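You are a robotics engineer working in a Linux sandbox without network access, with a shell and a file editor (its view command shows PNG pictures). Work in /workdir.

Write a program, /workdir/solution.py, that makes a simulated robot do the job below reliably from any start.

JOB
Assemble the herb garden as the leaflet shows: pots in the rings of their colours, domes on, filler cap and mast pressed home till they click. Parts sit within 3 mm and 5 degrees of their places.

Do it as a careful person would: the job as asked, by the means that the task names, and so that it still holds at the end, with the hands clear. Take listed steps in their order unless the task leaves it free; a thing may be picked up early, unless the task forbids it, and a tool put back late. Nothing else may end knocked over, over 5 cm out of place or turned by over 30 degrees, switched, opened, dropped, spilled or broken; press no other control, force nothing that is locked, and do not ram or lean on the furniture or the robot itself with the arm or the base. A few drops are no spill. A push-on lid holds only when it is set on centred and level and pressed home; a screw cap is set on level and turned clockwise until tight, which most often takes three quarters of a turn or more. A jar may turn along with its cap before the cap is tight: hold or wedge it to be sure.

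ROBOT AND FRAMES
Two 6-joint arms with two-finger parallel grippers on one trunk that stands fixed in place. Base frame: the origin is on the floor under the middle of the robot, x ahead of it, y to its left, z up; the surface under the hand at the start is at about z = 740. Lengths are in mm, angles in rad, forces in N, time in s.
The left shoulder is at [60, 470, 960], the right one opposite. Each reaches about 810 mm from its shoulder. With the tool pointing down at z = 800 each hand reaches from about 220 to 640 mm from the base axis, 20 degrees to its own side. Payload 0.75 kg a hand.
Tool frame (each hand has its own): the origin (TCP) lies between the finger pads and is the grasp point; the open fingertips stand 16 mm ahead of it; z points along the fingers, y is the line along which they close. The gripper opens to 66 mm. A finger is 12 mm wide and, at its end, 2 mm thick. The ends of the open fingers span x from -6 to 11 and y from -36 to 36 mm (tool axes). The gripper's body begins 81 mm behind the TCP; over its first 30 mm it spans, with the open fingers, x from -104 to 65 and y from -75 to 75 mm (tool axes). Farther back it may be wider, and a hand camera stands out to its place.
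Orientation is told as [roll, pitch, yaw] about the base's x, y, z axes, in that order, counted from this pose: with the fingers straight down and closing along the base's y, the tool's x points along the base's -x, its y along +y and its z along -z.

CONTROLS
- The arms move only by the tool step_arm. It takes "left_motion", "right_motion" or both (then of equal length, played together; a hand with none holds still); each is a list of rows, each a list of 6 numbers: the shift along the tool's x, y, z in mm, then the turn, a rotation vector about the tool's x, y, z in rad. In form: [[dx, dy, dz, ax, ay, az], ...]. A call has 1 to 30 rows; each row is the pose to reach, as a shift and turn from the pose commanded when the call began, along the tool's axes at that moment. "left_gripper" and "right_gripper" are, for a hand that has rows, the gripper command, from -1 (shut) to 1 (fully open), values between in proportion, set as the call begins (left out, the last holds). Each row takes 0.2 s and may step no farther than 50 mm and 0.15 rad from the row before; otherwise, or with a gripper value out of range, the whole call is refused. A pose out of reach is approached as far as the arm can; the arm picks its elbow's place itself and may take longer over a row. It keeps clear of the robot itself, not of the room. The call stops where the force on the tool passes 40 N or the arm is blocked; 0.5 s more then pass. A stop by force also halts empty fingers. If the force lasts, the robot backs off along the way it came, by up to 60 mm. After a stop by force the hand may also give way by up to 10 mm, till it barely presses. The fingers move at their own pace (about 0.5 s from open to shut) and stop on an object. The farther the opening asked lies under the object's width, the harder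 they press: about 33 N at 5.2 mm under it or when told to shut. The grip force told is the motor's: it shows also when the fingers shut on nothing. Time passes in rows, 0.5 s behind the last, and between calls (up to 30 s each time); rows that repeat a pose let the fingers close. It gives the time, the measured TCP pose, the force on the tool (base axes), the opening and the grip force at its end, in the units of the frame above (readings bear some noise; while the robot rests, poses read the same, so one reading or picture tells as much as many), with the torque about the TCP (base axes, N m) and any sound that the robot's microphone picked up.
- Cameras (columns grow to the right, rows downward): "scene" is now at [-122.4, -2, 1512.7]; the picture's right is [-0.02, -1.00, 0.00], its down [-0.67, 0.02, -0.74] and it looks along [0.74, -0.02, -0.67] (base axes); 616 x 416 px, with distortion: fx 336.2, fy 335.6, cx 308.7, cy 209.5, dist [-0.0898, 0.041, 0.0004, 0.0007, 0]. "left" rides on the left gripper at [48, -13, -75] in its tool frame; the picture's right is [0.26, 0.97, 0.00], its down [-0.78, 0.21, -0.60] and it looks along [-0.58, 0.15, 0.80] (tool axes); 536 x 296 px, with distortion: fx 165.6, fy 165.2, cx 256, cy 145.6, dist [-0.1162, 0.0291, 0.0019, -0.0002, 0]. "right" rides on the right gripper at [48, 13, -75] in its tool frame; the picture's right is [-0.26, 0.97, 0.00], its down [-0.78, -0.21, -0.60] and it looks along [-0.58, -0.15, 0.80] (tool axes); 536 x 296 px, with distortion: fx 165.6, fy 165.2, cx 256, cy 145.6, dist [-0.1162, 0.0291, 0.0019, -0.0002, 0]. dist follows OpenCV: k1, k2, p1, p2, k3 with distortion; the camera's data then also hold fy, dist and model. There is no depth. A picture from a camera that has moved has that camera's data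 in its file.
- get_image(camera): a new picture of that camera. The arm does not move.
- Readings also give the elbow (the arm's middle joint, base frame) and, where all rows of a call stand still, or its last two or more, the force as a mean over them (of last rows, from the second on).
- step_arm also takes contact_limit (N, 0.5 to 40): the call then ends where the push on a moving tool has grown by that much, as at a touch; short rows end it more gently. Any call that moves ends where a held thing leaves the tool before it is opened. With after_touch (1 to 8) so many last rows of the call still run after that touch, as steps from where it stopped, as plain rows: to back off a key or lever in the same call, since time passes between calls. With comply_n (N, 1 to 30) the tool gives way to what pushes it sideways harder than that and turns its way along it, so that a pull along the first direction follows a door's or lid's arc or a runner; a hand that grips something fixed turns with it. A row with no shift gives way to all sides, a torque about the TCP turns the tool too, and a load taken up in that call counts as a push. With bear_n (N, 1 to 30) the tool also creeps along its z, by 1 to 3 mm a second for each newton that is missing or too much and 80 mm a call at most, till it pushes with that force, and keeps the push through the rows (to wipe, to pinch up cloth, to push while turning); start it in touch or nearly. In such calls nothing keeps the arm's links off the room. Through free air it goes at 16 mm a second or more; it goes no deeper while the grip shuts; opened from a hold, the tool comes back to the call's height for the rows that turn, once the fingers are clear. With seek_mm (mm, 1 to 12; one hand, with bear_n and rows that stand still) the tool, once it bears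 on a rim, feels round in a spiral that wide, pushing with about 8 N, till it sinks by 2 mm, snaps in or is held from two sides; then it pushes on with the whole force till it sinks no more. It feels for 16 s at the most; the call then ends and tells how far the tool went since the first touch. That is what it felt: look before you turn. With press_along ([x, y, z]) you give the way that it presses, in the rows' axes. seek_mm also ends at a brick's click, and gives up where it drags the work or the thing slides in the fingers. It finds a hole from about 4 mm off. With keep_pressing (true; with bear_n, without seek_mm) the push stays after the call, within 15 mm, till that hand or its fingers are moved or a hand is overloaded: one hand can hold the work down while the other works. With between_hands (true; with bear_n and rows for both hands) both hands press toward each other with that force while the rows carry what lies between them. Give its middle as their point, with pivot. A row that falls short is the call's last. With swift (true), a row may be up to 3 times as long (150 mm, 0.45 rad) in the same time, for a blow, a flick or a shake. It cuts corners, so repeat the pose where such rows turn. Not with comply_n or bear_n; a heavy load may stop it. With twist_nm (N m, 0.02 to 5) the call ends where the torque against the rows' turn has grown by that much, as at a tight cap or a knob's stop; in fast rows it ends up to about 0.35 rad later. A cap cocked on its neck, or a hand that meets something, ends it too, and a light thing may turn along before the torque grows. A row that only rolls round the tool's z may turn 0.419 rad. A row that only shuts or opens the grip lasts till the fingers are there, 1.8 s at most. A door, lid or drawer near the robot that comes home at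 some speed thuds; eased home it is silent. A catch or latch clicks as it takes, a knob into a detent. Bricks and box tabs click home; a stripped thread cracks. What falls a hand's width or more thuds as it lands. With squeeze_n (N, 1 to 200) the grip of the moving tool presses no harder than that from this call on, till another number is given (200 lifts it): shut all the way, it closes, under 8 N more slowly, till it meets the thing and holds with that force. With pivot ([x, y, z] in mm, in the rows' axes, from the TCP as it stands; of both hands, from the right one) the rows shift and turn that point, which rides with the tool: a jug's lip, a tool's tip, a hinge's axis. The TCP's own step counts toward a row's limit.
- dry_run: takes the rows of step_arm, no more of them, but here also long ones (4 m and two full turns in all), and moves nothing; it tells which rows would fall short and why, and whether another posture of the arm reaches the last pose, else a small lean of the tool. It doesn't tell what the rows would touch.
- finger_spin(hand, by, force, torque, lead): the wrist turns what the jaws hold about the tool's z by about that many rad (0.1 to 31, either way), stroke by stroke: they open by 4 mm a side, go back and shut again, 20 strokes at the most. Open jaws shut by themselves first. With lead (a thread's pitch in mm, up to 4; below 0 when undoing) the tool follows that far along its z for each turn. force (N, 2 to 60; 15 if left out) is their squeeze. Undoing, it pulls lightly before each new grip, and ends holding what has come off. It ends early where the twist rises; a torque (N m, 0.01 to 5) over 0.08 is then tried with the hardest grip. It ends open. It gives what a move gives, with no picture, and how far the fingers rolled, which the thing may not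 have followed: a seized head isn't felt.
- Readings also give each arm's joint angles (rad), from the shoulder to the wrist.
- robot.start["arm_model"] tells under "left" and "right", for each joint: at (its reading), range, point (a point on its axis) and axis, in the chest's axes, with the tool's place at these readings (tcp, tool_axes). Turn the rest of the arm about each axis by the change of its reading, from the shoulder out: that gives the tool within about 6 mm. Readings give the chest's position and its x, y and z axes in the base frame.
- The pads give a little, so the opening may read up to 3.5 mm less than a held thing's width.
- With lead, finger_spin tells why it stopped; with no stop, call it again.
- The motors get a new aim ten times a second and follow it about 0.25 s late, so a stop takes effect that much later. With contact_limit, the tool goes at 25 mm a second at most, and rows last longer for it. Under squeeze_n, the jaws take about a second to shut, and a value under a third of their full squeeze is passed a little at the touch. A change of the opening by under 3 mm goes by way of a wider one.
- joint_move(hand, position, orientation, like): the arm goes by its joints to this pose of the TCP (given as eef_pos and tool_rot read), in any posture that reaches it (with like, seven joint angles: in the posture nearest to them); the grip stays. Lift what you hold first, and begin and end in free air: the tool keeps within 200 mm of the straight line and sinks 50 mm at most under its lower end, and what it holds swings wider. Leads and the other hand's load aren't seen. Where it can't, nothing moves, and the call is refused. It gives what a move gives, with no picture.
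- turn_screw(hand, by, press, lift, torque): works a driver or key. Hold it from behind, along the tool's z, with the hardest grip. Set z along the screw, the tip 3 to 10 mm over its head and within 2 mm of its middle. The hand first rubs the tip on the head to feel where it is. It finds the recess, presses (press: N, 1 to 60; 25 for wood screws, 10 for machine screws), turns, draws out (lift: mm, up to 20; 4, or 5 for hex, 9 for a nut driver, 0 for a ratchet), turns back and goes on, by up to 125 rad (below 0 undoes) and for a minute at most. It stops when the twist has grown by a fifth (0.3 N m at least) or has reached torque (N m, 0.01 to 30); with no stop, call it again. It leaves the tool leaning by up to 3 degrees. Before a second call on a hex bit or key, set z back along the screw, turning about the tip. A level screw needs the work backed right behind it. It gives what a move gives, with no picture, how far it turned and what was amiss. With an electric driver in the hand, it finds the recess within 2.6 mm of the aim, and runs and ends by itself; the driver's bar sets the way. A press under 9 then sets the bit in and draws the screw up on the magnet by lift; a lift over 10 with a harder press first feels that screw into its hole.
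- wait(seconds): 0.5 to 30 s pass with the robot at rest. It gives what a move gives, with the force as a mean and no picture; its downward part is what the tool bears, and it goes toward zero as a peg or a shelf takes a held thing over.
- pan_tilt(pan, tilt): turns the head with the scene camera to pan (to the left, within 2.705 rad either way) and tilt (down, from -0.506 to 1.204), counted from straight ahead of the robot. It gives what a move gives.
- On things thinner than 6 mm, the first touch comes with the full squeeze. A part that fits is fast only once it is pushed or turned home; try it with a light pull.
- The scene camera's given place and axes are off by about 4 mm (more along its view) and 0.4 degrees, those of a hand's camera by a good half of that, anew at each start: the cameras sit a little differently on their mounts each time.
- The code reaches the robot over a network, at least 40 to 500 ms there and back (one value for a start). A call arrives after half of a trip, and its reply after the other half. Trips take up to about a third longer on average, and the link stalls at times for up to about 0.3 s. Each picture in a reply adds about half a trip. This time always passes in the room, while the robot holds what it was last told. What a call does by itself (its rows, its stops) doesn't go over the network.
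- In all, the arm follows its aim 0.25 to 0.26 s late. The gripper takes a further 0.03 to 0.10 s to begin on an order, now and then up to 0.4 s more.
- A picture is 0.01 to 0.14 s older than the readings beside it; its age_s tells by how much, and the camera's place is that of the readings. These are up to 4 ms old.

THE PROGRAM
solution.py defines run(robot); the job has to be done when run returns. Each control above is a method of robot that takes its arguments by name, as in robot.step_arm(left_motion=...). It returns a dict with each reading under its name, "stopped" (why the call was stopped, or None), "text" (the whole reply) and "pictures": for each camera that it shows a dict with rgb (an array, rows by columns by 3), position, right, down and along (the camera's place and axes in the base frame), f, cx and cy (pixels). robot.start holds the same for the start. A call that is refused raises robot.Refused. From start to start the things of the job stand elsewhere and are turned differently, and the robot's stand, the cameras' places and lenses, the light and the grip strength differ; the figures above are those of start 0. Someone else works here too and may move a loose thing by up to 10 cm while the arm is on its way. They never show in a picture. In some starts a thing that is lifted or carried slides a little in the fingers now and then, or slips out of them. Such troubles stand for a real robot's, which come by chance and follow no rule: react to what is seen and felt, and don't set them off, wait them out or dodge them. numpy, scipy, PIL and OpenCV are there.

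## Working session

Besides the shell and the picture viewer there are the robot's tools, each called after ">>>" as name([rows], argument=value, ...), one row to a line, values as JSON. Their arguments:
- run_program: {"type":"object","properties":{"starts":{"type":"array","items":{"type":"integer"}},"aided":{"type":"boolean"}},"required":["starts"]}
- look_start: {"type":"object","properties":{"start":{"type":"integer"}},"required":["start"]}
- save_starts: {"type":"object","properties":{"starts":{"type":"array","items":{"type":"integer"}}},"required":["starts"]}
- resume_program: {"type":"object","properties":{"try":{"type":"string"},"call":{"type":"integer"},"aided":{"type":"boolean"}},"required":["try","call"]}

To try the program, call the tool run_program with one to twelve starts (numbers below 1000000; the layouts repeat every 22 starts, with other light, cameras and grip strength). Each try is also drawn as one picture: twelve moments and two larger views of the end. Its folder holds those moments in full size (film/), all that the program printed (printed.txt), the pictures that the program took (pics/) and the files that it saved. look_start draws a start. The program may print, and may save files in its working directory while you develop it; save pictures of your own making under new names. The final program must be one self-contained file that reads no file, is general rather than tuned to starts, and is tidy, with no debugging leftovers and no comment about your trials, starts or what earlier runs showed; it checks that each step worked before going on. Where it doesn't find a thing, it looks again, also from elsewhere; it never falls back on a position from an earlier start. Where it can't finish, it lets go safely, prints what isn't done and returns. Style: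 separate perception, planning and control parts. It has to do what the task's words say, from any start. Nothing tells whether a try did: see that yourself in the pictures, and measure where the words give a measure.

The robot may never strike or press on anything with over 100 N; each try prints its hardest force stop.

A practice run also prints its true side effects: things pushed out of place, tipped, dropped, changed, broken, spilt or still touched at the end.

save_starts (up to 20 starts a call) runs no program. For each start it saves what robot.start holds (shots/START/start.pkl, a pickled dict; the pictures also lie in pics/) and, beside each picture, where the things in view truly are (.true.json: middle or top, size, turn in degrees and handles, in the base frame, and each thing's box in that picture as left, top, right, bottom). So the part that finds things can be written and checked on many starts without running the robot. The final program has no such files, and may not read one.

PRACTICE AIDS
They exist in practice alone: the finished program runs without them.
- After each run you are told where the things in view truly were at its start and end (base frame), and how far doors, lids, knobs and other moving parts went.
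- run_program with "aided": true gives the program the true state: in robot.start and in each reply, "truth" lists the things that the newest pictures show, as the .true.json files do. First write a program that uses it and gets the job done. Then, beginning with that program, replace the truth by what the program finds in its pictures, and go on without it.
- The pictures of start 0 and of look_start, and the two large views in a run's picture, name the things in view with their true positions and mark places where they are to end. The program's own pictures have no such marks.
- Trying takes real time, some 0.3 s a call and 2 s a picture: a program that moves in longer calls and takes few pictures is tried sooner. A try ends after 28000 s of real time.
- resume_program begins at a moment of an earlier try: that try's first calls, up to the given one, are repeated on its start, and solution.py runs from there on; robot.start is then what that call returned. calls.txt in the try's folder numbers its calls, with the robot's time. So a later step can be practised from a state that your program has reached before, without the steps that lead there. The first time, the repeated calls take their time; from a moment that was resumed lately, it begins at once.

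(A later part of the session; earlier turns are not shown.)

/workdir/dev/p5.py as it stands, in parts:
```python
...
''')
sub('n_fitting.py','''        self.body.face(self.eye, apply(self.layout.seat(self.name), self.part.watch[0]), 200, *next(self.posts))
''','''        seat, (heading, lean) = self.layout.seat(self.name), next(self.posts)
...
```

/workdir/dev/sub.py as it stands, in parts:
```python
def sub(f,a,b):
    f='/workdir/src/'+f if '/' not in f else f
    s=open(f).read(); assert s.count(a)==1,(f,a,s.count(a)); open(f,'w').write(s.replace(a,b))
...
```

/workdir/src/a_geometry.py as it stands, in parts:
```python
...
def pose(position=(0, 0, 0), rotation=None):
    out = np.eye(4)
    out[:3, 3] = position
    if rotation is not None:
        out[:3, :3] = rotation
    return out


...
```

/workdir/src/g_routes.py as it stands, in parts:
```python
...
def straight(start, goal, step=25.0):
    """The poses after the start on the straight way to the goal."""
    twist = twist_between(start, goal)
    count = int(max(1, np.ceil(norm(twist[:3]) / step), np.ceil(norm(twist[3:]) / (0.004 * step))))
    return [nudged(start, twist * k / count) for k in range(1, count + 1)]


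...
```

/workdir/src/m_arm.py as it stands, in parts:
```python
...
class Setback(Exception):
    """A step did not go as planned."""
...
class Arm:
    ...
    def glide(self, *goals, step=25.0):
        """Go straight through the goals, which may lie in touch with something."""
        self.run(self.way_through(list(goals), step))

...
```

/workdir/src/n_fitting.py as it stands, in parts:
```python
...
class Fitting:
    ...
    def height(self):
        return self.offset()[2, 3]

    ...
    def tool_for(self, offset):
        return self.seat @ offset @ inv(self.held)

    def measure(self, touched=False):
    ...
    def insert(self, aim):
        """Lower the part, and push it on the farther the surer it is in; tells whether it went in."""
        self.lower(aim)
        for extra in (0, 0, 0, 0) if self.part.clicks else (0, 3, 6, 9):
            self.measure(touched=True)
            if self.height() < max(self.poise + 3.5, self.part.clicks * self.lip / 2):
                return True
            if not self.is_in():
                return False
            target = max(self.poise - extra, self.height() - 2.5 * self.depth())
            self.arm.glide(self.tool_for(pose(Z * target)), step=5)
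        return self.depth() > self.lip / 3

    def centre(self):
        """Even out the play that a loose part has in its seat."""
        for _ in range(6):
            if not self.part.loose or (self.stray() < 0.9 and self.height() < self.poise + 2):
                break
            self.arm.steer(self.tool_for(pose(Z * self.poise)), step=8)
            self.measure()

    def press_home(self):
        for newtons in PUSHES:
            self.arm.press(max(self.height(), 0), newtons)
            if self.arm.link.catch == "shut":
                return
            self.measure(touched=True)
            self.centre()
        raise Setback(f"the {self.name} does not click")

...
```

```bash
cd /workdir/dev; cat sub.py res.sh build.sh summ.py; python - <<'E'
from sub import *
sub('n_fitting.py','''            self.measure(touched=True)
            self.centre()
        raise Setback(f"the {self.name} does not click")''','''            self.measure(touched=True)
            self.arm.glide(self.tool_for(pose(Z * (max(self.height(), 0) + 3))), step=2)
            self.measure(touched=True)
            self.centre()
        raise Setback(f"the {self.name} does not click")''')
sub('n_fitting.py','''    def press_home(self):
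''','''    def press_home(self):
        """Press until the catch clicks; between pushes, lift the part a little and set it straight."""
''')
E
./res.sh; cat ../src/g_routes.py ../src/e_survey.py
```

```text
def sub(f,a,b):
    f='/workdir/src/'+f if '/' not in f else f
    s=open(f).read(); assert s.count(a)==1,(f,a,s.count(a)); open(f,'w').write(s.replace(a,b))
def between(f,a,b,new):
    """replace from the start of a up to (not including) b; b=None: to the end"""
    f='/workdir/src/'+f if '/' not in f else f
    s=open(f).read(); assert s.count(a)==1,(f,a,s.count(a)); i=s.index(a); j=len(s) if b is None else s.index(b,i+1); open(f,'w').write(s[:i]+new+s[j:])
#!/bin/bash
# res.sh [RUNDIR step [nsteps]] : builds the dev solution, with resume if given
cd /workdir/dev
if [ -n "$1" ]; then echo "RESUME = ('$1', '$2', ${3:-99})" > cfg.py; grep "== $2:" ../runs/$1/log.txt; else echo "RESUME = None" > cfg.py; fi
./build.sh devlib.py cfg.py
#!/bin/bash
# build.sh [dev files...] -> solution.py
cd /workdir; cat src/[a-z]_*.py > solution.py
for f in "$@"; do cat dev/$f >> solution.py; done
python -m py_compile solution.py && wc -l solution.py
import glob,re,sys,numpy as np
for f in sorted(glob.glob('/workdir/runs/%03d_*/log.txt'%int(sys.argv[1]))):
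    L=open(f).read().split('\n'); step=None; cnt={}
    for l in L:
        m=re.match('== (.*):',l)
        if m: step=m[1]
        if re.match(r'v\d+ off',l): cnt[step]=cnt.get(step,0)+1
    d=eval([l for l in L if l.startswith('{')][-1]) if any(l.startswith('{') for l in L) else {}
    w=[(np.linalg.norm(np.array(re.search(r'\[(.*)\]',v)[1].split(),float)),k,v[-1]) for k,v in d.items() if v]
    print(f.split('/')[3],' '.join('%s:%d'%(''.join(x[0] for x in k.split()) if ' ' in k else k,v) for k,v in cnt.items()),'| worst %.1f %s'%max(w)[:2] if w else '','tilt',max(x[2] for x in w) if w else '')
2406 solution.py


REACH = 597.0
EASY_REACH = 575.0
CRUISE_Z = TABLE_Z + 125


def bearing(side, point):
    return float(np.arctan2(*(point[:2] - SHOULDER[side][:2])[::-1]))


def stretch(side, tool):
    return norm(tool[:3, 3] - HAND * tool[:3, 2] - SHOULDER[side])


def posture(side, tool, near=np.array([0.0, 0, 1.5, 0, 1.2, 0]), spare=1.0):
    """Joint angles for the pose that keep some reserve (spare from 0 to 1) to the arm's limits, or None."""
    wrist = tool[:3, 3] - HAND * tool[:3, 2] - SHOULDER[side]
    if not 250 + 30 * spare < norm(wrist) < REACH + 7 * (1 - spare) or norm(wrist[:2]) < 170 + 30 * spare:
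        return None
    q = joint_angles(side, tool, near)
    if q is None or abs(q[4]) < 0.1 * spare or np.minimum(q - JOINT_LOW, JOINT_HIGH - q).min() < 0.03 * spare:
        return None
    return q


def drawn_in(side, tool, limit=EASY_REACH, least=0.0):
    """The pose, shifted level toward the shoulder as far as it takes to reach it."""
    wrist = tool[:3, 3] - HAND * tool[:3, 2] - SHOULDER[side]
    excess = norm(wrist[:2]) - np.sqrt(max(limit ** 2 - wrist[2] ** 2, 1.0))
    return shifted(tool, -max(excess, least) * unit(wrist * (1, 1, 0)))


def viewpoint(side, target, distance, heading, lean, spin=0.0, aim=18 * DEG):
    """A tool pose whose camera has the target in the clear, ahead of the fingers."""
    tool = leaning((0, 0, 0), heading, lean, spin)
    camera = np.array([48, 13 if side == "right" else -13, -75])
    return drawn_in(side, shifted(tool, target - apply(tool, camera + distance * (rot(-Y * aim) @ Z))))


def straight(start, goal, step=25.0):
    """The poses after the start on the straight way to the goal."""
    twist = twist_between(start, goal)
    count = int(max(1, np.ceil(norm(twist[:3]) / step), np.ceil(norm(twist[3:]) / (0.004 * step))))
    return [nudged(start, twist * k / count) for k in range(1, count + 1)]


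def follow(side, q, poses, spare=1.0):
    """The joint angles that go through the poses without a jump, or None."""
    path = []
    for tool in poses:
        following = posture(side, tool, q, spare)
        if following is None or np.abs(following - q).max() > 0.45:
            return None
        path.append(q := following)
    return path


def finger_points():
    lines = [((x0, y0, 15.6), (x1, y1, z1)) for x0, x1, z1 in ((-3, -25, -52), (3.6, 0, -48), (9.5, 21, -40))
             for y0, y1 in ((0, 5.5), (3.2, 26.5))]
    blade = np.vstack([np.linspace(a, b, 9) for a, b in lines])
    return np.vstack([blade, lattice((-20, 3, 26), (7, 26.5), (-55, -70))])


FINGER_POINTS = finger_points()
HAND_BALLS = np.array([(x, y, -96, 17) for x in (-25, 0, 25) for y in np.linspace(-60, 60, 6)]
                      + [(48, y, -86, 19) for y in (-13, 13)]
                      + [(x, y, z, 20) for x in (-55, -85) for y in (-12, 12) for z in (-100, -130)]
                      + [(0, 0, -140, 45), (0, 0, -195, 45)], float)


def arm_balls(side, q, opening, cargo=None):
    """Rows of x, y, z and radius that cover the arm and its cargo (points in the tool frame)."""
    tool, points, _ = chain(side, q)
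    finger = FINGER_POINTS + Y * opening / 2
    dots = np.vstack([finger, finger * (1, -1, 1)] + ([] if cargo is None else [cargo]))
    links = np.vstack([np.linspace(points[1], points[2], 5)[1:], np.linspace(points[2], points[3], 6)])
    return np.vstack([np.c_[apply(tool, dots), np.zeros(len(dots))],
                      np.c_[apply(tool, HAND_BALLS[:, :3]), HAND_BALLS[:, 3]],
                      np.c_[links, np.full(len(links), 42.0)]])


def clearance(things, centres, radii=0.0):
    """How far each ball is from the posed shapes, up to 50 mm."""
    radii = np.broadcast_to(radii, len(centres))
    gap = np.full(len(centres), 50.0)
    for shape, T in things:
        (low, high), local = shape.bounds, apply(inv(T), centres)
        near = np.flatnonzero(np.maximum.reduce([*(low - local).T, *(local - high).T]) < radii + 50)
        if len(near):
            distance = np.min([solid.distance(local[near]) for solid in shape.solids], axis=0)
            gap[near] = np.minimum(gap[near], distance - radii[near])
    return gap


class Room:
    """What an arm must keep clear of: the table, its own stand, posed shapes and the other arm."""

    def __init__(self, things, other_arm):
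        self.things = things + [(STAND, np.eye(4))]
        self.other_arm = other_arm[other_arm[:, 3] > 0]

    def gaps(self, balls):
        """The least clearance of each set of balls."""
        balls = np.asarray(balls)
        centres, radii = balls[..., :3].reshape(-1, 3), balls[..., 3].ravel()
        apart = (cdist(centres, self.other_arm[:, :3]) - self.other_arm[:, 3]).min(1) - 15
        gap = np.minimum(clearance(self.things, centres, radii), np.minimum(apart, centres[:, 2] - TABLE_Z) - radii)
        return gap.reshape(len(balls), -1).min(1)


def leg(side, q, last):
    """Joint angles on to the last: on the straight way, or by the joints where the wrist would turn over on it."""
    path = follow(side, q, straight(chain(side, q)[0], chain(side, last)[0]), 0.5)
    if path is None or not np.allclose(path[-1], last):
        path = list(np.linspace(q, last, 2 + int(np.abs(last - q).max() / 0.07))[1:])
    return path


def route(side, q, goal, room, opening, cargo=None, margin=30.0):
    """Joint angles along a way to the goal that keeps clear of the room, or None."""
    start, last = chain(side, q)[0], posture(side, goal, spare=0.5)
    if last is None:
        return None
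    near = norm((goal - start)[:2, 3]) < 60
    ways = [[last]] if near or min(start[2, 3], goal[2, 3]) > CRUISE_Z else []
    lifts = [(rise, back) for rise in (0, 40, 80, 130, 200, 280) for back in (0, 60, 140)]
    for rise, back in sorted(lifts, key=lambda lift: lift[0] + 1.5 * lift[1]):
        height = min(max(start[2, 3], goal[2, 3], 0 if near else CRUISE_Z) + rise, 1120)
        above = [posture(side, drawn_in(side, lifted(T, max(height - T[2, 3], 0)), REACH - 10, back), like, 0.5)
                 for T, like in ((start, q), (goal, last))]
        ways += [[above[1], last], [above[0], last], above + [last]]
    first_gap, last_gap = room.gaps([arm_balls(side, end, opening, cargo) for end in (q, last)])
    best, least_lack = None, 0.6
    for way in ways:
        if any(stop is None for stop in way):
            continue
        path = [q]
        for stop in way:
            path += leg(side, path[-1], stop)
        dense = np.array([p for a, b in zip(path, path[1:]) for p in ((a + b) / 2, b)])
        balls = np.array([arm_balls(side, p, opening, cargo) for p in dense])
        tips = balls[:, 0, :3]
        near_start = first_gap - 2 + 0.15 * np.linalg.norm(tips - apply(start, FINGER_POINTS[0] + Y * opening / 2), axis=1)
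        near_goal = last_gap - 2 + 0.15 * np.linalg.norm(tips - tips[-1], axis=1)
        wanted = np.minimum(margin, np.minimum(near_start, near_goal))
        lack = ((wanted - room.gaps(balls)) / np.maximum(wanted, 4.0)).max()
        if lack <= 0:
            return path[1:]
        if lack < least_lack:
            best, least_lack = path[1:], lack
    return best


# Colours as log(red / green), log(blue / green) and log brightness, counted from the shaded table's; and their spreads.
COLOURS = {
    "table": ((0.0, 0.0, 0.0), (0.07, 0.07, 0.35)),
    "sunlit": ((0.08, 0.02, 0.45), (0.06, 0.07, 0.25)),
    "pale": ((0.24, 0.09, 0.45), (0.06, 0.09, 0.25)),
    "wood": ((0.36, -0.1, 0.3), (0.06, 0.09, 0.25)),
    "black": ((0.17, 0.15, -0.95), (0.12, 0.12, 0.4)),
    "green": ((-0.43, -0.42, -0.7), (0.16, 0.2, 0.4)),
    "yellow": ((0.39, -0.97, -0.2), (0.12, 0.25, 0.4)),
    "purple": ((0.54, 0.71, -0.6), (0.18, 0.22, 0.4)),
    "blue": ((-0.35, 0.62, -0.15), (0.2, 0.2, 0.4)),
    "orange": ((0.56, -0.38, 0.1), (0.12, 0.14, 0.3)),
}


class Overview:
    """Searches the whole table in one view, by the colours of the things' marks and then by their edges."""

    CELL = 3
    BORDER = 90
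    XS = np.arange(200, 910, 2 * CELL)
    YS = np.arange(-620, 621, 2 * CELL)

    def __init__(self, view):
        self.view = view
        log = np.log(view.rgb + 12)
        pixels = view.project(lattice(self.XS[15:-20:3], self.YS[25:-25:3], (TABLE_Z,)))
        samples = view.sample(log, pixels[view.is_open(pixels)][None])[0]
        greenness = samples[:, 1] - samples[:, 0]
        log -= np.median(samples[greenness >= np.median(greenness)], axis=0)
        features = np.dstack([log[..., 0] - log[..., 1], log[..., 2] - log[..., 1], log.mean(2)])
        likeness = {name: np.exp(-0.5 * (((features - middle) / spread) ** 2).sum(2))
                    for name, (middle, spread) in COLOURS.items()}
        self.maps = {name: value / (sum(likeness.values()) + 0.02) for name, value in likeness.items()}
        self.maps["table"] += self.maps["sunlit"]
        width = int(30 * view.focal[0] / (1.4 * (view.eye[2] - TABLE_Z))) | 1
        self.maps["glint"] = (cv2.morphologyEx(log[..., 0], cv2.MORPH_TOPHAT, np.ones((width, width))) / 0.3).clip(0, 1)
        self.unknown = view.blocked.astype(np.uint8)
        self.plans = {}

    def cover(self, shape, T):
        """Take a thing's pixels out of the search."""
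        self.view.screens.append((shape, T))
        for solid in shape.solids:
            corners = np.rint(self.view.project(apply(T, solid.points))).astype(np.int32)
            cv2.fillConvexPoly(self.unknown, cv2.convexHull(corners), 1)
        self.plans.clear()

    def plan(self, colour, z):
        """How well the picture shows the colour over each cell of the level plane at height z."""
        if (colour, z) not in self.plans:
            xs, ys = (axis[0] + self.CELL * np.arange(-self.BORDER, 2 * len(axis) + self.BORDER)
                      for axis in (self.XS, self.YS))
            pixels = self.view.project(np.dstack([*np.meshgrid(xs, ys, indexing="ij"), np.full((len(xs), len(ys)), z)]))
            known = np.where(self.unknown, 0.15, self.maps[colour]).astype(np.float32)
            self.plans[colour, z] = np.where(self.view.is_open(pixels), self.view.sample(known, pixels), 0.15)
        return self.plans[colour, z]

    def scores(self, shape, rest):
        """How well the marks fit, up to 1, when the shape rests like that at each place on the table."""
        total = 0.0
        for colour, weight, points in shape.marks:
            for x, y, z in apply(rest, points):
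                i, j = self.BORDER + round(x / self.CELL), self.BORDER + round(y / self.CELL)
                plan = self.plan(colour, 2 * round(z / 2))
                total = total + weight / len(points) * plan[i:i + 2 * len(self.XS):2, j:j + 2 * len(self.YS):2]
        return total / sum(max(weight, 0) for _, weight, _ in shape.marks)

    def find(self, shape, tilt, yaws, least):
        """The likeliest fit of the shape resting at that tilt whose edges have at least that support, or None."""
        rest = shape.resting(tilt)
        rests = [upright(0, 0, 0, yaw * DEG) @ rest for yaw in yaws]
        scores = np.array([self.scores(shape, rest) for rest in rests])
        best, most = None, 0.0
        for _ in range(24 if tilt else 12):
            k, i, j = np.unravel_index(scores.argmax(), scores.shape)
            if scores[k, i, j] < max(0.4, most - 0.95):
                break
            guess = shifted(rests[k], (self.XS[i], self.YS[j], 0))
            fit = locate([self.view], shape, Fit(guess, slack_of(6, 0.1, 0.1, 5)))
            if fit.support > least and fit.count > 15 and scores[k, i, j] + fit.support > most:
                best, most = fit, scores[k, i, j] + fit.support
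                best.T = slid(guess, fit.T)
            scores[np.abs(np.subtract(yaws, yaws[k])) < 13, max(i - 4, 0):i + 5, max(j - 4, 0):j + 5] = -1
        return best

    def find_thing(self, name, may_have_fallen):
        """The pose of the thing, or None. Of the ways to rest that fit well, the one that explains most counts."""
        yaws, least = SEARCHES[name]
        fits = [self.find(SHAPES[name], 0, yaws, least)]
        if may_have_fallen:
            step = 15 if len(yaws) == 1 else 6
            fits += [self.find(SHAPES[name], tilt, yaws if tilt == 180 else range(0, 360, step), 0.6)
                     for tilt in PARTS[name].tilts if tilt]
        fits = [fit for fit in fits if fit]
        good = [fit for fit in fits if all(fit.support > other.support - 0.07 for other in fits)]
        return max(good, key=lambda fit: fit.count).T if good else None


# The things that stand on the table, the plainest first: their possible yaws, and the support that they need.
SEARCHES = {
    "trough": (range(-150, -29, 5), 0.42),
    "deck": (range(0, 360, 6), 0.6),
    **{colour + " pot": ((0,), 0.55) for colour in RING_XY},
    "float": ((0,), 0.6),
    "cap": ((0,), 0.65),
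    "holder": (range(0, 90, 15), 0.6),
    "lamp": (range(0, 360, 6), 0.6),
    "leaflet": (range(-130, -49, 5), 0.3),
    "mast": (range(0, 90, 15), 0.7),
    **{colour + " dome": ((0,), 0.72) for colour in RING_XY},
}


def seems_moved(layout, view, screens, name):
    """Whether the view should show the thing at its noted place and does not."""
    T, view.screens = layout.where[name], layout.things(name) + screens
    fit = refine([view], SHAPES[name], T, Fit(T, slack_of(4, 0.1, 0.1, 2)), (3, 2, 1.5))
    shift = twist_between(T, fit.T)
    in_sight = len(Outline(view, SHAPES[name], T)) > 30
    return in_sight and (fit.support < 0.42 or norm(shift[:3]) + 100 * norm(shift[3:]) > 14)


def mast_in_holder(layout, view):
    """The pose of the mast if the view shows it standing in its holder, or None."""
    if "holder" not in layout.where:
        return None
    fit = locate([view], MAST, Fit(lifted(layout.where["holder"], 8), slack_of(3, 0.1, 0.7, 1)))
    return levelled(fit.T, TABLE_Z + 8) if fit.support > 0.65 else None


def search(layout, view, screens, names):
    """Look for the named things all over the table; gives those that the view does not show."""
    view.screens = []
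    overview, missing = Overview(view), []
    for shape, T in screens + layout.things(*names, *(layout.fitted if "trough" in names else [])):
        overview.cover(shape, T)
    for name in (name for name in SEARCHES if name in names):
        T = mast_in_holder(layout, view) if name == "mast" else None
        if T is None and (name != "mast" or name in layout.handled):
            T = overview.find_thing(name, name in layout.handled)
        if T is None:
            missing.append(name)
            continue
        layout.put(name, T)
        for thing in [name] + (layout.fitted if name == "trough" else []):
            overview.cover(SHAPES[thing], layout.where[thing])
    return missing
```

>>> run_program(starts=[345,346,347,348,349,350,351,352,353,354,355,357], aided=true)

```text
start 345: the program ran to its end; ended at 783 s after 472 calls; force stops 0; side effects: none; picture: runs/034_start345/film.png
truly, at the start (base frame, mm): herb trough middle [540.0, -7.0, 776.0], turned -84.0 degrees; float gauge middle [443.0, -237.0, 781.0], turned -130.0 degrees; pot deck middle [516.0, 340.0, 755.0], turned -84.0 degrees; basil pot middle [357.0, -402.0, 777.0], turned -99.0 degrees; seedling dome middle [493.0, -436.0, 761.0], turned -114.0 degrees; thyme pot middle [522.0, -215.0, 777.0], turned -79.0 degrees; seedling dome middle [636.0, -348.0, 761.0], turned -54.0 degrees; sage pot middle [356.0, -209.0, 777.0], turned -109.0 degrees; seedling dome middle [660.0, -463.0, 761.0], turned -93.0 degrees; grow lamp middle [758.0, 276.0, 755.0], turned -111.0 degrees; filler cap middle [542.0, -306.0, 748.0], turned -87.0 degrees; lamp mast middle [628.0, -238.0, 863.0], turned -74.0 degrees; mast holder middle [628.0, -238.0, 760.0], turned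 -74.0 degrees
truly, at the end (base frame, mm): herb trough middle [374.0, -4.0, 776.0], turned -90.0 degrees; float gauge middle [384.0, -108.0, 791.0], turned -131.0 degrees; pot deck middle [356.0, -3.0, 817.0], turned -90.0 degrees; basil pot middle [370.0, 89.0, 799.0], turned 20.0 degrees; seedling dome middle [370.0, 91.0, 834.0], turned -100.0 degrees; thyme pot middle [370.0, 24.0, 799.0], turned -48.0 degrees; seedling dome middle [370.0, 24.0, 834.0], turned -13.0 degrees; sage pot middle [370.0, -43.0, 799.0], turned -94.0 degrees; seedling dome middle [369.0, -43.0, 834.0], turned -34.0 degrees; grow lamp middle [403.0, -4.0, 976.0], turned -90.0 degrees; filler cap middle [327.0, -106.0, 817.0], turned -12.0 degrees; lamp mast middle [443.0, -4.0, 877.0], turned 0.0 degrees
lamp, attempt 1: the lamp is not where it was
The herb garden is assembled.

start 346: the program ran to its end; ended at 721 s after 467 calls; force stops 0; side effects: none; picture: runs/034_start346/film.png
truly, at the start (base frame, mm): herb trough middle [500.0, -11.0, 776.0], turned -101.0 degrees; float gauge middle [353.0, -207.0, 781.0], turned -107.0 degrees; pot deck middle [479.0, 327.0, 755.0], turned -98.0 degrees; basil pot middle [376.0, -367.0, 777.0], turned -96.0 degrees; seedling dome middle [547.0, -474.0, 761.0], turned -71.0 degrees; thyme pot middle [551.0, -256.0, 777.0], turned -88.0 degrees; seedling dome middle [635.0, -345.0, 761.0], turned -83.0 degrees; sage pot middle [476.0, -343.0, 777.0], turned -85.0 degrees; seedling dome middle [710.0, -443.0, 761.0], turned -106.0 degrees; grow lamp middle [652.0, 304.0, 755.0], turned -81.0 degrees; filler cap middle [561.0, -377.0, 748.0], turned -99.0 degrees; lamp mast middle [635.0, -251.0, 863.0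], turned -81.0 degrees
truly, at the end (base frame, mm): herb trough middle [376.0, -28.0, 776.0], turned -113.0 degrees; float gauge middle [345.0, -128.0, 791.0], turned -104.0 degrees; pot deck middle [359.0, -21.0, 817.0], turned -113.0 degrees; basil pot middle [408.0, 58.0, 799.0], turned -132.0 degrees; seedling dome middle [408.0, 59.0, 834.0], turned 10.0 degrees; thyme pot middle [382.0, -2.0, 799.0], turned -71.0 degrees; seedling dome middle [381.0, -3.0, 834.0], turned -46.0 degrees; sage pot middle [355.0, -63.0, 799.0], turned -43.0 degrees; seedling dome middle [357.0, -63.0, 834.0], turned -45.0 degrees; grow lamp middle [403.0, -39.0, 976.0], turned -113.0 degrees; filler cap middle [292.0, -105.0, 817.0], turned -62.0 degrees; lamp mast middle [440.0, -55.0, 877.0], turned -23.0 degrees
The herb garden is assembled.

start 347: the program ran to its end; ended at 697 s after 472 calls; force stops 0; side effects: none; picture: runs/034_start347/film.png
truly, at the start (base frame, mm): herb trough middle [506.0, 4.0, 776.0], turned -90.0 degrees; float gauge middle [362.0, -212.0, 781.0], turned -89.0 degrees; pot deck middle [467.0, 296.0, 755.0], turned -93.0 degrees; basil pot middle [380.0, -336.0, 777.0], turned -99.0 degrees; seedling dome middle [474.0, -432.0, 761.0], turned -85.0 degrees; thyme pot middle [540.0, -218.0, 777.0], turned -86.0 degrees; seedling dome middle [642.0, -322.0, 761.0], turned -100.0 degrees; sage pot middle [482.0, -321.0, 777.0], turned -103.0 degrees; seedling dome middle [558.0, -443.0, 761.0], turned -101.0 degrees; grow lamp middle [671.0, 281.0, 755.0], turned -100.0 degrees; filler cap middle [432.0, -247.0, 748.0], turned -120.0 degrees; lamp mast middle [625.0, -200.0, 863.0], turned -97.0 degrees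; mast holder middle [625.0, -200.0, 760.0], turned -97.0 degrees
truly, at the end (base frame, mm): herb trough middle [377.0, -11.0, 776.0], turned -102.0 degrees; float gauge middle [367.0, -115.0, 791.0], turned -99.0 degrees; pot deck middle [360.0, -7.0, 817.0], turned -102.0 degrees; basil pot middle [392.0, 81.0, 799.0], turned 9.0 degrees; seedling dome middle [366.0, -49.0, 834.0], turned -36.0 degrees; thyme pot middle [379.0, 17.0, 799.0], turned -68.0 degrees; seedling dome middle [391.0, 80.0, 834.0], turned -52.0 degrees; sage pot middle [365.0, -49.0, 799.0], turned -67.0 degrees; seedling dome middle [378.0, 17.0, 834.0], turned -38.0 degrees; grow lamp middle [406.0, -17.0, 976.0], turned -102.0 degrees; filler cap middle [311.0, -103.0, 817.0], turned -82.0 degrees; lamp mast middle [445.0, -25.0, 877.0], turned -12.0 degrees
cap, attempt 1: the cap is not where it was
The herb garden is assembled.

start 348: the program ran to its end; ended at 663 s after 464 calls; force stops 0; side effects: none; picture: runs/034_start348/film.png
truly, at the start (base frame, mm): herb trough middle [544.0, -37.0, 776.0], turned -86.0 degrees; float gauge middle [513.0, -242.0, 781.0], turned -88.0 degrees; pot deck middle [484.0, 295.0, 755.0], turned -107.0 degrees; basil pot middle [369.0, -289.0, 777.0], turned -84.0 degrees; seedling dome middle [446.0, -460.0, 761.0], turned -56.0 degrees; thyme pot middle [600.0, -227.0, 777.0], turned -94.0 degrees; seedling dome middle [644.0, -350.0, 761.0], turned -77.0 degrees; sage pot middle [451.0, -325.0, 777.0], turned -84.0 degrees; seedling dome middle [526.0, -428.0, 761.0], turned -90.0 degrees; grow lamp middle [686.0, 322.0, 755.0], turned -98.0 degrees; filler cap middle [524.0, -297.0, 748.0], turned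 -87.0 degrees; lamp mast middle [693.0, -228.0, 863.0], turned -89.0 degrees; mast holder middle [693.0, -228.0, 760.0], turned -89.0 degrees
truly, at the end (base frame, mm): herb trough middle [382.0, -2.0, 776.0], turned -90.0 degrees; float gauge middle [393.0, -106.0, 791.0], turned -118.0 degrees; pot deck middle [365.0, -1.0, 817.0], turned -90.0 degrees; basil pot middle [380.0, 91.0, 799.0], turned 5.0 degrees; seedling dome middle [379.0, -41.0, 834.0], turned 4.0 degrees; thyme pot middle [379.0, 25.0, 799.0], turned -64.0 degrees; seedling dome middle [379.0, 25.0, 834.0], turned -33.0 degrees; sage pot middle [379.0, -41.0, 799.0], turned -40.0 degrees; seedling dome middle [381.0, 91.0, 834.0], turned -1.0 degrees; grow lamp middle [412.0, -2.0, 976.0], turned -90.0 degrees; filler cap middle [336.0, -105.0, 817.0], turned -43.0 degrees; lamp mast middle [452.0, -2.0, 877.0], turned 0.0 degrees
The herb garden is assembled.

start 349: the program ran to its end; ended at 679 s after 411 calls; force stops 0; side effects: none; picture: runs/034_start349/film.png
truly, at the start (base frame, mm): herb trough middle [549.0, -37.0, 776.0], turned -103.0 degrees; float gauge middle [466.0, -257.0, 781.0], turned -104.0 degrees; pot deck middle [394.0, 291.0, 755.0], turned -87.0 degrees; basil pot middle [463.0, -412.0, 777.0], turned -89.0 degrees; seedling dome middle [539.0, -440.0, 761.0], turned -93.0 degrees; thyme pot middle [556.0, -241.0, 777.0], turned -88.0 degrees; seedling dome middle [675.0, -331.0, 761.0], turned -87.0 degrees; sage pot middle [382.0, -276.0, 777.0], turned -105.0 degrees; seedling dome middle [611.0, -453.0, 761.0], turned -66.0 degrees; grow lamp middle [556.0, 321.0, 755.0], turned -94.0 degrees; filler cap middle [560.0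, -312.0, 748.0], turned -84.0 degrees; lamp mast middle [652.0, -254.0, 863.0], turned -90.0 degrees; mast holder middle [652.0, -254.0, 760.0], turned -90.0 degrees
truly, at the end (base frame, mm): herb trough middle [374.0, -28.0, 776.0], turned -114.0 degrees; float gauge middle [343.0, -128.0, 791.0], turned -81.0 degrees; pot deck middle [358.0, -21.0, 817.0], turned -114.0 degrees; basil pot middle [409.0, 58.0, 799.0], turned 10.0 degrees; seedling dome middle [356.0, -63.0, 834.0], turned -41.0 degrees; thyme pot middle [382.0, -3.0, 799.0], turned -51.0 degrees; seedling dome middle [381.0, -2.0, 834.0], turned -81.0 degrees; sage pot middle [356.0, -62.0, 799.0], turned -81.0 degrees; seedling dome middle [408.0, 58.0, 834.0], turned -15.0 degrees; grow lamp middle [402.0, -40.0, 976.0], turned -114.0 degrees; filler cap middle [291.0, -105.0, 817.0], turned -92.0 degrees; lamp mast middle [438.0, -56.0, 877.0], turned -24.0 degrees
The herb garden is assembled.

start 350: the program ran to its end; ended at 727 s after 450 calls; force stops 0; side effects: none; picture: runs/034_start350/film.png
truly, at the start (base frame, mm): herb trough middle [575.0, -39.0, 776.0], turned -93.0 degrees; float gauge middle [418.0, -190.0, 781.0], turned -90.0 degrees; pot deck middle [430.0, 308.0, 755.0], turned -85.0 degrees; basil pot middle [360.0, -323.0, 777.0], turned -96.0 degrees; seedling dome middle [421.0, -466.0, 761.0], turned -98.0 degrees; thyme pot middle [546.0, -273.0, 777.0], turned -95.0 degrees; seedling dome middle [627.0, -356.0, 761.0], turned -81.0 degrees; sage pot middle [451.0, -304.0, 777.0], turned -67.0 degrees; seedling dome middle [661.0, -462.0, 761.0], turned -95.0 degrees; grow lamp middle [604.0, 264.0, 755.0], turned -82.0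 degrees; filler cap middle [493.0, -391.0, 748.0], turned -77.0 degrees; lamp mast middle [641.0, -241.0, 863.0], turned -102.0 degrees
truly, at the end (base frame, mm): herb trough middle [384.0, -16.0, 776.0], turned -102.0 degrees; float gauge middle [373.0, -120.0, 791.0], turned -118.0 degrees; pot deck middle [367.0, -12.0, 817.0], turned -102.0 degrees; basil pot middle [401.0, 76.0, 799.0], turned 10.0 degrees; seedling dome middle [401.0, 77.0, 834.0], turned -80.0 degrees; thyme pot middle [386.0, 10.0, 799.0], turned -94.0 degrees; seedling dome middle [387.0, 10.0, 834.0], turned -34.0 degrees; sage pot middle [373.0, -53.0, 799.0], turned -47.0 degrees; seedling dome middle [372.0, -53.0, 834.0], turned -47.0 degrees; grow lamp middle [414.0, -23.0, 976.0], turned -102.0 degrees; filler cap middle [318.0, -107.0, 817.0], turned -45.0 degrees; lamp mast middle [452.0, -31.0, 877.0], turned -12.0 degrees
The herb garden is assembled.

start 351: the program ran to its end; ended at 705 s after 436 calls; force stops 0; side effects: none; picture: runs/034_start351/film.png
truly, at the start (base frame, mm): herb trough middle [499.0, -17.0, 776.0], turned -76.0 degrees; float gauge middle [325.0, -158.0, 781.0], turned -91.0 degrees; pot deck middle [478.0, 298.0, 755.0], turned -100.0 degrees; basil pot middle [378.0, -398.0, 777.0], turned -96.0 degrees; seedling dome middle [463.0, -465.0, 761.0], turned -62.0 degrees; thyme pot middle [553.0, -227.0, 777.0], turned -91.0 degrees; seedling dome middle [701.0, -354.0, 761.0], turned -64.0 degrees; sage pot middle [378.0, -323.0, 777.0], turned -84.0 degrees; seedling dome middle [655.0, -461.0, 761.0], turned -107.0 degrees; grow lamp middle [658.0, 328.0, 755.0], turned -102.0 degrees; filler cap middle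 [538.0, -308.0, 748.0], turned -112.0 degrees; lamp mast middle [643.0, -267.0, 863.0], turned -91.0 degrees; mast holder middle [643.0, -267.0, 760.0], turned -91.0 degrees
truly, at the end (base frame, mm): herb trough middle [382.0, 3.0, 776.0], turned -89.0 degrees; float gauge middle [394.0, -100.0, 791.0], turned -136.0 degrees; pot deck middle [364.0, 4.0, 817.0], turned -89.0 degrees; basil pot middle [378.0, 97.0, 799.0], turned -123.0 degrees; seedling dome middle [378.0, -36.0, 834.0], turned -1.0 degrees; thyme pot middle [378.0, 31.0, 799.0], turned -58.0 degrees; seedling dome middle [376.0, 97.0, 834.0], turned -33.0 degrees; sage pot middle [379.0, -36.0, 799.0], turned -54.0 degrees; seedling dome middle [378.0, 30.0, 834.0], turned -46.0 degrees; grow lamp middle [412.0, 4.0, 976.0], turned -90.0 degrees; filler cap middle [337.0, -100.0, 817.0], turned -81.0 degrees; lamp mast middle [451.0, 4.0, 877.0], turned 0.0 degrees; mast holder middle [641.0, -269.0, 760.0], turned -90.0 degrees
The herb garden is assembled.

start 352: the program ran to its end; ended at 866 s after 478 calls; force stops 0; side effects: none; picture: runs/034_start352/film.png
truly, at the start (base frame, mm): herb trough middle [563.0, -26.0, 776.0], turned -98.0 degrees; float gauge middle [408.0, -164.0, 781.0], turned -105.0 degrees; pot deck middle [441.0, 296.0, 755.0], turned -93.0 degrees; basil pot middle [372.0, -375.0, 777.0], turned -56.0 degrees; seedling dome middle [463.0, -443.0, 761.0], turned -100.0 degrees; thyme pot middle [526.0, -246.0, 777.0], turned -81.0 degrees; seedling dome middle [644.0, -340.0, 761.0], turned -78.0 degrees; sage pot middle [384.0, -263.0, 777.0], turned -54.0 degrees; seedling dome middle [626.0, -438.0, 761.0], turned -52.0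 degrees; grow lamp middle [619.0, 284.0, 755.0], turned -72.0 degrees; filler cap middle [466.0, -332.0, 748.0], turned -66.0 degrees; lamp mast middle [626.0, -256.0, 863.0], turned -82.0 degrees
truly, at the end (base frame, mm): herb trough middle [382.0, -16.0, 776.0], turned -102.0 degrees; float gauge middle [371.0, -120.0, 791.0], turned -117.0 degrees; pot deck middle [364.0, -11.0, 817.0], turned -102.0 degrees; basil pot middle [397.0, 77.0, 799.0], turned -83.0 degrees; seedling dome middle [397.0, 76.0, 834.0], turned -68.0 degrees; thyme pot middle [384.0, 12.0, 799.0], turned -67.0 degrees; seedling dome middle [383.0, 11.0, 834.0], turned -61.0 degrees; sage pot middle [370.0, -53.0, 799.0], turned -40.0 degrees; seedling dome middle [371.0, -52.0, 834.0], turned 7.0 degrees; grow lamp middle [411.0, -21.0, 976.0], turned -102.0 degrees; filler cap middle [316.0, -107.0, 817.0], turned -32.0 degrees; lamp mast middle [450.0, -30.0, 877.0], turned -12.0 degrees; mast holder middle [623.0, -257.0, 760.0], turned -82.0 degrees
The herb garden is assembled.

start 353: the program ran to its end; ended at 814 s after 458 calls; force stops 0; side effects: none; picture: runs/034_start353/film.png
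truly, at the start (base frame, mm): herb trough middle [578.0, -9.0, 776.0], turned -82.0 degrees; float gauge middle [429.0, -175.0, 781.0], turned -70.0 degrees; pot deck middle [418.0, 308.0, 755.0], turned -95.0 degrees; basil pot middle [369.0, -361.0, 777.0], turned -88.0 degrees; seedling dome middle [455.0, -408.0, 761.0], turned -126.0 degrees; thyme pot middle [561.0, -229.0, 777.0], turned -110.0 degrees; seedling dome middle [692.0, -324.0, 761.0], turned -63.0 degrees; sage pot middle [477.0, -305.0, 777.0], turned -96.0 degrees; seedling dome middle [548.0, -461.0, 761.0], turned -74.0 degrees; grow lamp middle [574.0, 283.0, 755.0], turned -84.0 degrees; filler cap middle [608.0, -333.0, 748.0], turned -74.0 degrees; lamp mast middle [672.0, -215.0, 863.0], turned -88.0 degrees; mast holder middle [672.0, -215.0, 760.0], turned -88.0 degrees
truly, at the end (base frame, mm): herb trough middle [383.0, -1.0, 776.0], turned -90.0 degrees; float gauge middle [393.0, -105.0, 791.0], turned -122.0 degrees; pot deck middle [364.0, 0.0, 817.0], turned -91.0 degrees; basil pot middle [379.0, 92.0, 799.0], turned -116.0 degrees; seedling dome middle [378.0, 25.0, 834.0], turned -81.0 degrees; thyme pot middle [379.0, 25.0, 799.0], turned -81.0 degrees; seedling dome middle [377.0, -41.0, 834.0], turned -17.0 degrees; sage pot middle [378.0, -41.0, 799.0], turned -46.0 degrees; seedling dome middle [378.0, 92.0, 834.0], turned -46.0 degrees; grow lamp middle [413.0, -1.0, 976.0], turned -91.0 degrees; filler cap middle [335.0, -104.0, 817.0], turned -28.0 degrees; lamp mast middle [452.0, -2.0, 877.0], turned -1.0 degrees
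The herb garden is assembled.

start 354: the program ran to its end; ended at 688 s after 425 calls; force stops 0; side effects: none; picture: runs/034_start354/film.png
truly, at the start (base frame, mm): herb trough middle [554.0, -40.0, 776.0], turned -98.0 degrees; float gauge middle [399.0, -166.0, 781.0], turned -75.0 degrees; pot deck middle [471.0, 287.0, 755.0], turned -86.0 degrees; basil pot middle [349.0, -330.0, 777.0], turned -96.0 degrees; seedling dome middle [539.0, -436.0, 761.0], turned -66.0 degrees; thyme pot middle [550.0, -269.0, 777.0], turned -87.0 degrees; seedling dome middle [641.0, -344.0, 761.0], turned -107.0 degrees; sage pot middle [468.0, -301.0, 777.0], turned -97.0 degrees; seedling dome middle [624.0, -476.0, 761.0], turned -109.0 degrees; grow lamp middle [696.0, 271.0, 755.0], turned -59.0 degrees; filler cap middle [424.0, -383.0, 748.0], turned -55.0 degrees; lamp mast middle [635.0, -245.0, 863.0], turned -90.0 degrees; mast holder middle [635.0, -245.0, 760.0], turned -90.0 degrees
truly, at the end (base frame, mm): herb trough middle [381.0, -11.0, 776.0], turned -102.0 degrees; float gauge middle [370.0, -115.0, 791.0], turned -57.0 degrees; pot deck middle [363.0, -7.0, 817.0], turned -102.0 degrees; basil pot middle [396.0, 81.0, 799.0], turned 9.0 degrees; seedling dome middle [396.0, 81.0, 834.0], turned 27.0 degrees; thyme pot middle [382.0, 16.0, 799.0], turned -69.0 degrees; seedling dome middle [368.0, -49.0, 834.0], turned -75.0 degrees; sage pot middle [369.0, -49.0, 799.0], turned -68.0 degrees; seedling dome middle [383.0, 16.0, 834.0], turned -46.0 degrees; grow lamp middle [410.0, -17.0, 976.0], turned -102.0 degrees; filler cap middle [315.0, -103.0, 817.0], turned -8.0 degrees; lamp mast middle [448.0, -26.0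, 877.0], turned -12.0 degrees
The herb garden is assembled.

start 355: the program ran to its end; ended at 712 s after 431 calls; force stops 0; side effects: none; picture: runs/034_start355/film.png
truly, at the start (base frame, mm): herb trough middle [566.0, -15.0, 776.0], turned -78.0 degrees; float gauge middle [366.0, -146.0, 781.0], turned -120.0 degrees; pot deck middle [396.0, 311.0, 755.0], turned -101.0 degrees; basil pot middle [358.0, -292.0, 777.0], turned -51.0 degrees; seedling dome middle [462.0, -457.0, 761.0], turned -56.0 degrees; thyme pot middle [540.0, -260.0, 777.0], turned -75.0 degrees; seedling dome middle [677.0, -347.0, 761.0], turned -92.0 degrees; sage pot middle [451.0, -299.0, 777.0], turned -87.0 degrees; seedling dome middle [621.0, -469.0, 761.0], turned -109.0 degrees; grow lamp middle [629.0, 341.0, 755.0], turned -100.0 degrees; filler cap middle [598.0, -364.0, 748.0], turned -92.0 degrees; lamp mast middle [647.0, -253.0, 863.0], turned -104.0 degrees; mast holder middle [647.0, -253.0, 760.0], turned -104.0 degrees
truly, at the end (base frame, mm): herb trough middle [380.0, -3.0, 776.0], turned -90.0 degrees; float gauge middle [391.0, -107.0, 791.0], turned 165.0 degrees; pot deck middle [362.0, -2.0, 817.0], turned -90.0 degrees; basil pot middle [376.0, 91.0, 799.0], turned 37.0 degrees; seedling dome middle [375.0, 90.0, 834.0], turned -26.0 degrees; thyme pot middle [376.0, 25.0, 799.0], turned -47.0 degrees; seedling dome middle [376.0, -42.0, 834.0], turned -62.0 degrees; sage pot middle [376.0, -41.0, 799.0], turned -59.0 degrees; seedling dome middle [375.0, 25.0, 834.0], turned -48.0 degrees; grow lamp middle [410.0, -2.0, 976.0], turned -90.0 degrees; filler cap middle [334.0, -106.0, 817.0], turned -47.0 degrees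; lamp mast middle [449.0, -2.0, 877.0], turned 0.0 degrees
deck, attempt 1: the deck is not where it was
The herb garden is assembled.

start 357: the program ran to its end; ended at 886 s after 463 calls; force stops 0; side effects: none; picture: runs/034_start357/film.png
truly, at the start (base frame, mm): herb trough middle [530.0, -39.0, 776.0], turned -80.0 degrees; float gauge middle [360.0, -109.0, 781.0], turned -99.0 degrees; pot deck middle [492.0, 305.0, 755.0], turned -99.0 degrees; basil pot middle [348.0, -302.0, 777.0], turned -55.0 degrees; seedling dome middle [474.0, -476.0, 761.0], turned -77.0 degrees; thyme pot middle [544.0, -243.0, 777.0], turned -75.0 degrees; seedling dome middle [611.0, -352.0, 761.0], turned -78.0 degrees; sage pot middle [339.0, -210.0, 777.0], turned -106.0 degrees; seedling dome middle [640.0, -457.0, 761.0], turned -75.0 degrees; grow lamp middle [711.0, 262.0, 755.0], turned -111.0 degrees; filler cap middle [454.0, -379.0, 748.0], turned -55.0 degrees; lamp mast middle [648.0, -251.0, 863.0], turned -95.0 degrees; mast holder middle [648.0, -251.0, 760.0], turned -95.0 degrees
truly, at the end (base frame, mm): herb trough middle [371.0, -3.0, 776.0], turned -90.0 degrees; float gauge middle [382.0, -107.0, 791.0], turned -113.0 degrees; pot deck middle [352.0, -2.0, 817.0], turned -90.0 degrees; basil pot middle [366.0, 90.0, 799.0], turned -104.0 degrees; seedling dome middle [366.0, -42.0, 834.0], turned -15.0 degrees; thyme pot middle [366.0, 24.0, 799.0], turned -47.0 degrees; seedling dome middle [365.0, 23.0, 834.0], turned -33.0 degrees; sage pot middle [366.0, -41.0, 799.0], turned -92.0 degrees; seedling dome middle [365.0, 90.0, 834.0], turned -15.0 degrees; grow lamp middle [400.0, -3.0, 976.0], turned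 -91.0 degrees; filler cap middle [324.0, -106.0, 817.0], turned -10.0 degrees; lamp mast middle [440.0, -3.0, 877.0], turned -1.0 degrees
The herb garden is assembled.
```

View /workdir/runs/034_start350/film.png

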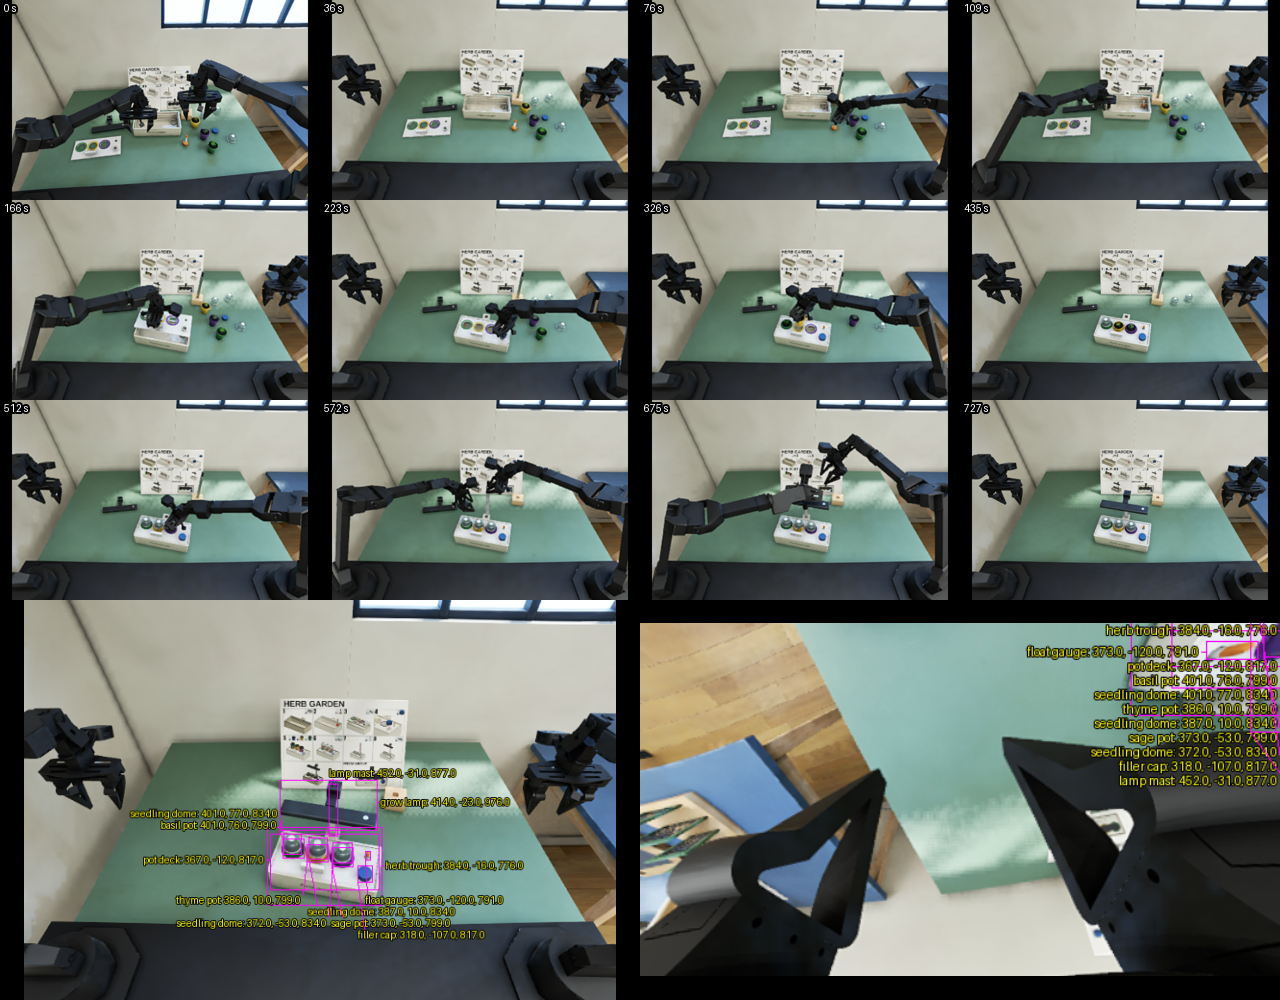

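```bash
cd /workdir/dev; python summ.py 34; cd ../runs; grep -h "INSERT" 034_*/log.txt | sort | uniq -c; grep -c pop 034_*/log.txt | tr '\n' ' '; grep -h PRESS 034_*/log.txt | grep open; cp -r ../src ../src_run034
```

```text
034_start345 float:5 deck:5 cap:4 gp:6 yp:9 pp:10 gd:7 yd:4 pd:7 mast:14 lamp1:7 | worst 3.0 green dome tilt 2
034_start346 float:12 deck:7 cap:4 gp:9 yp:6 pp:6 gd:7 yd:11 pd:8 mast:9 lamp:11 | worst 1.4 lamp tilt 2
034_start347 float:5 deck:6 cap1:4 gp:4 yp:7 pp:4 gd:5 yd:4 pd:9 mast:27 lamp:15 | worst 2.0 yellow pot tilt 2
034_start348 float:4 deck:4 cap:7 gp:6 yp:8 pp:7 gd:10 yd:10 pd:11 mast:11 lamp:8 | worst 3.6 green dome tilt 2
034_start349 float:3 deck:5 cap:4 gp:8 yp:7 pp:4 gd:5 yd:5 pd:9 mast:7 lamp:7 | worst 2.5 purple pot tilt 2
034_start350 float:4 deck:5 cap:4 gp:11 yp:4 pp:4 gd:10 yd:7 pd:10 mast:11 lamp:9 | worst 3.1 green dome tilt 2
034_start351 float:5 deck:4 cap:9 gp:7 yp:6 pp:8 gd:4 yd:6 pd:7 mast:16 lamp:7 | worst 3.0 green pot tilt 2
034_start352 float:8 deck:7 cap:7 gp:3 yp:6 pp:5 gd:8 yd:5 pd:5 mast:27 lamp:7 | worst 2.8 purple dome tilt 2
034_start353 float:5 deck:15 cap:8 gp:7 yp:9 pp:4 gd:5 yd:6 pd:8 mast:7 lamp:7 | worst 1.8 cap tilt 2
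034_start354 float:14 deck:8 cap:6 gp:4 yp:4 pp:4 gd:8 yd:8 pd:5 mast:7 lamp:8 | worst 1.2 green pot tilt 2
034_start355 float:6 deck1:5 cap:5 gp:5 yp:5 pp:10 gd:4 yd:7 pd:7 mast:10 lamp:8 | worst 2.1 yellow pot tilt 2
034_start357 float:4 deck:8 cap:5 gp:8 yp:4 pp:5 gd:12 yd:4 pd:4 mast:24 lamp:7 | worst 2.1 purple pot tilt 2
     12 INSERT cap True
      1 INSERT deck False
     12 INSERT deck True
      3 INSERT float False
     12 INSERT float True
      1 INSERT green dome False
     12 INSERT green dome True
     12 INSERT green pot True
      1 INSERT lamp False
     12 INSERT lamp True
      7 INSERT mast False
     12 INSERT mast True
     12 INSERT purple dome True
     12 INSERT purple pot True
     12 INSERT yellow dome True
     12 INSERT yellow pot True
034_start345/log.txt:0 034_start346/log.txt:0 034_start347/log.txt:0 034_start348/log.txt:0 034_start349/log.txt:0 034_start350/log.txt:0 034_start351/log.txt:0 034_start352/log.txt:0 034_start353/log.txt:0 034_start354/log.txt:0 034_start355/log.txt:0 034_start357/log.txt:0 PRESS 20.1 12 moved [ 0.34 -0.56 -11.3 ] F [1.6, -0.9, 4.5] open
PRESS 12.6 12 moved [ 0.74 -0.99 -8.94] F [1.7, 2.5, 3.5] open
```

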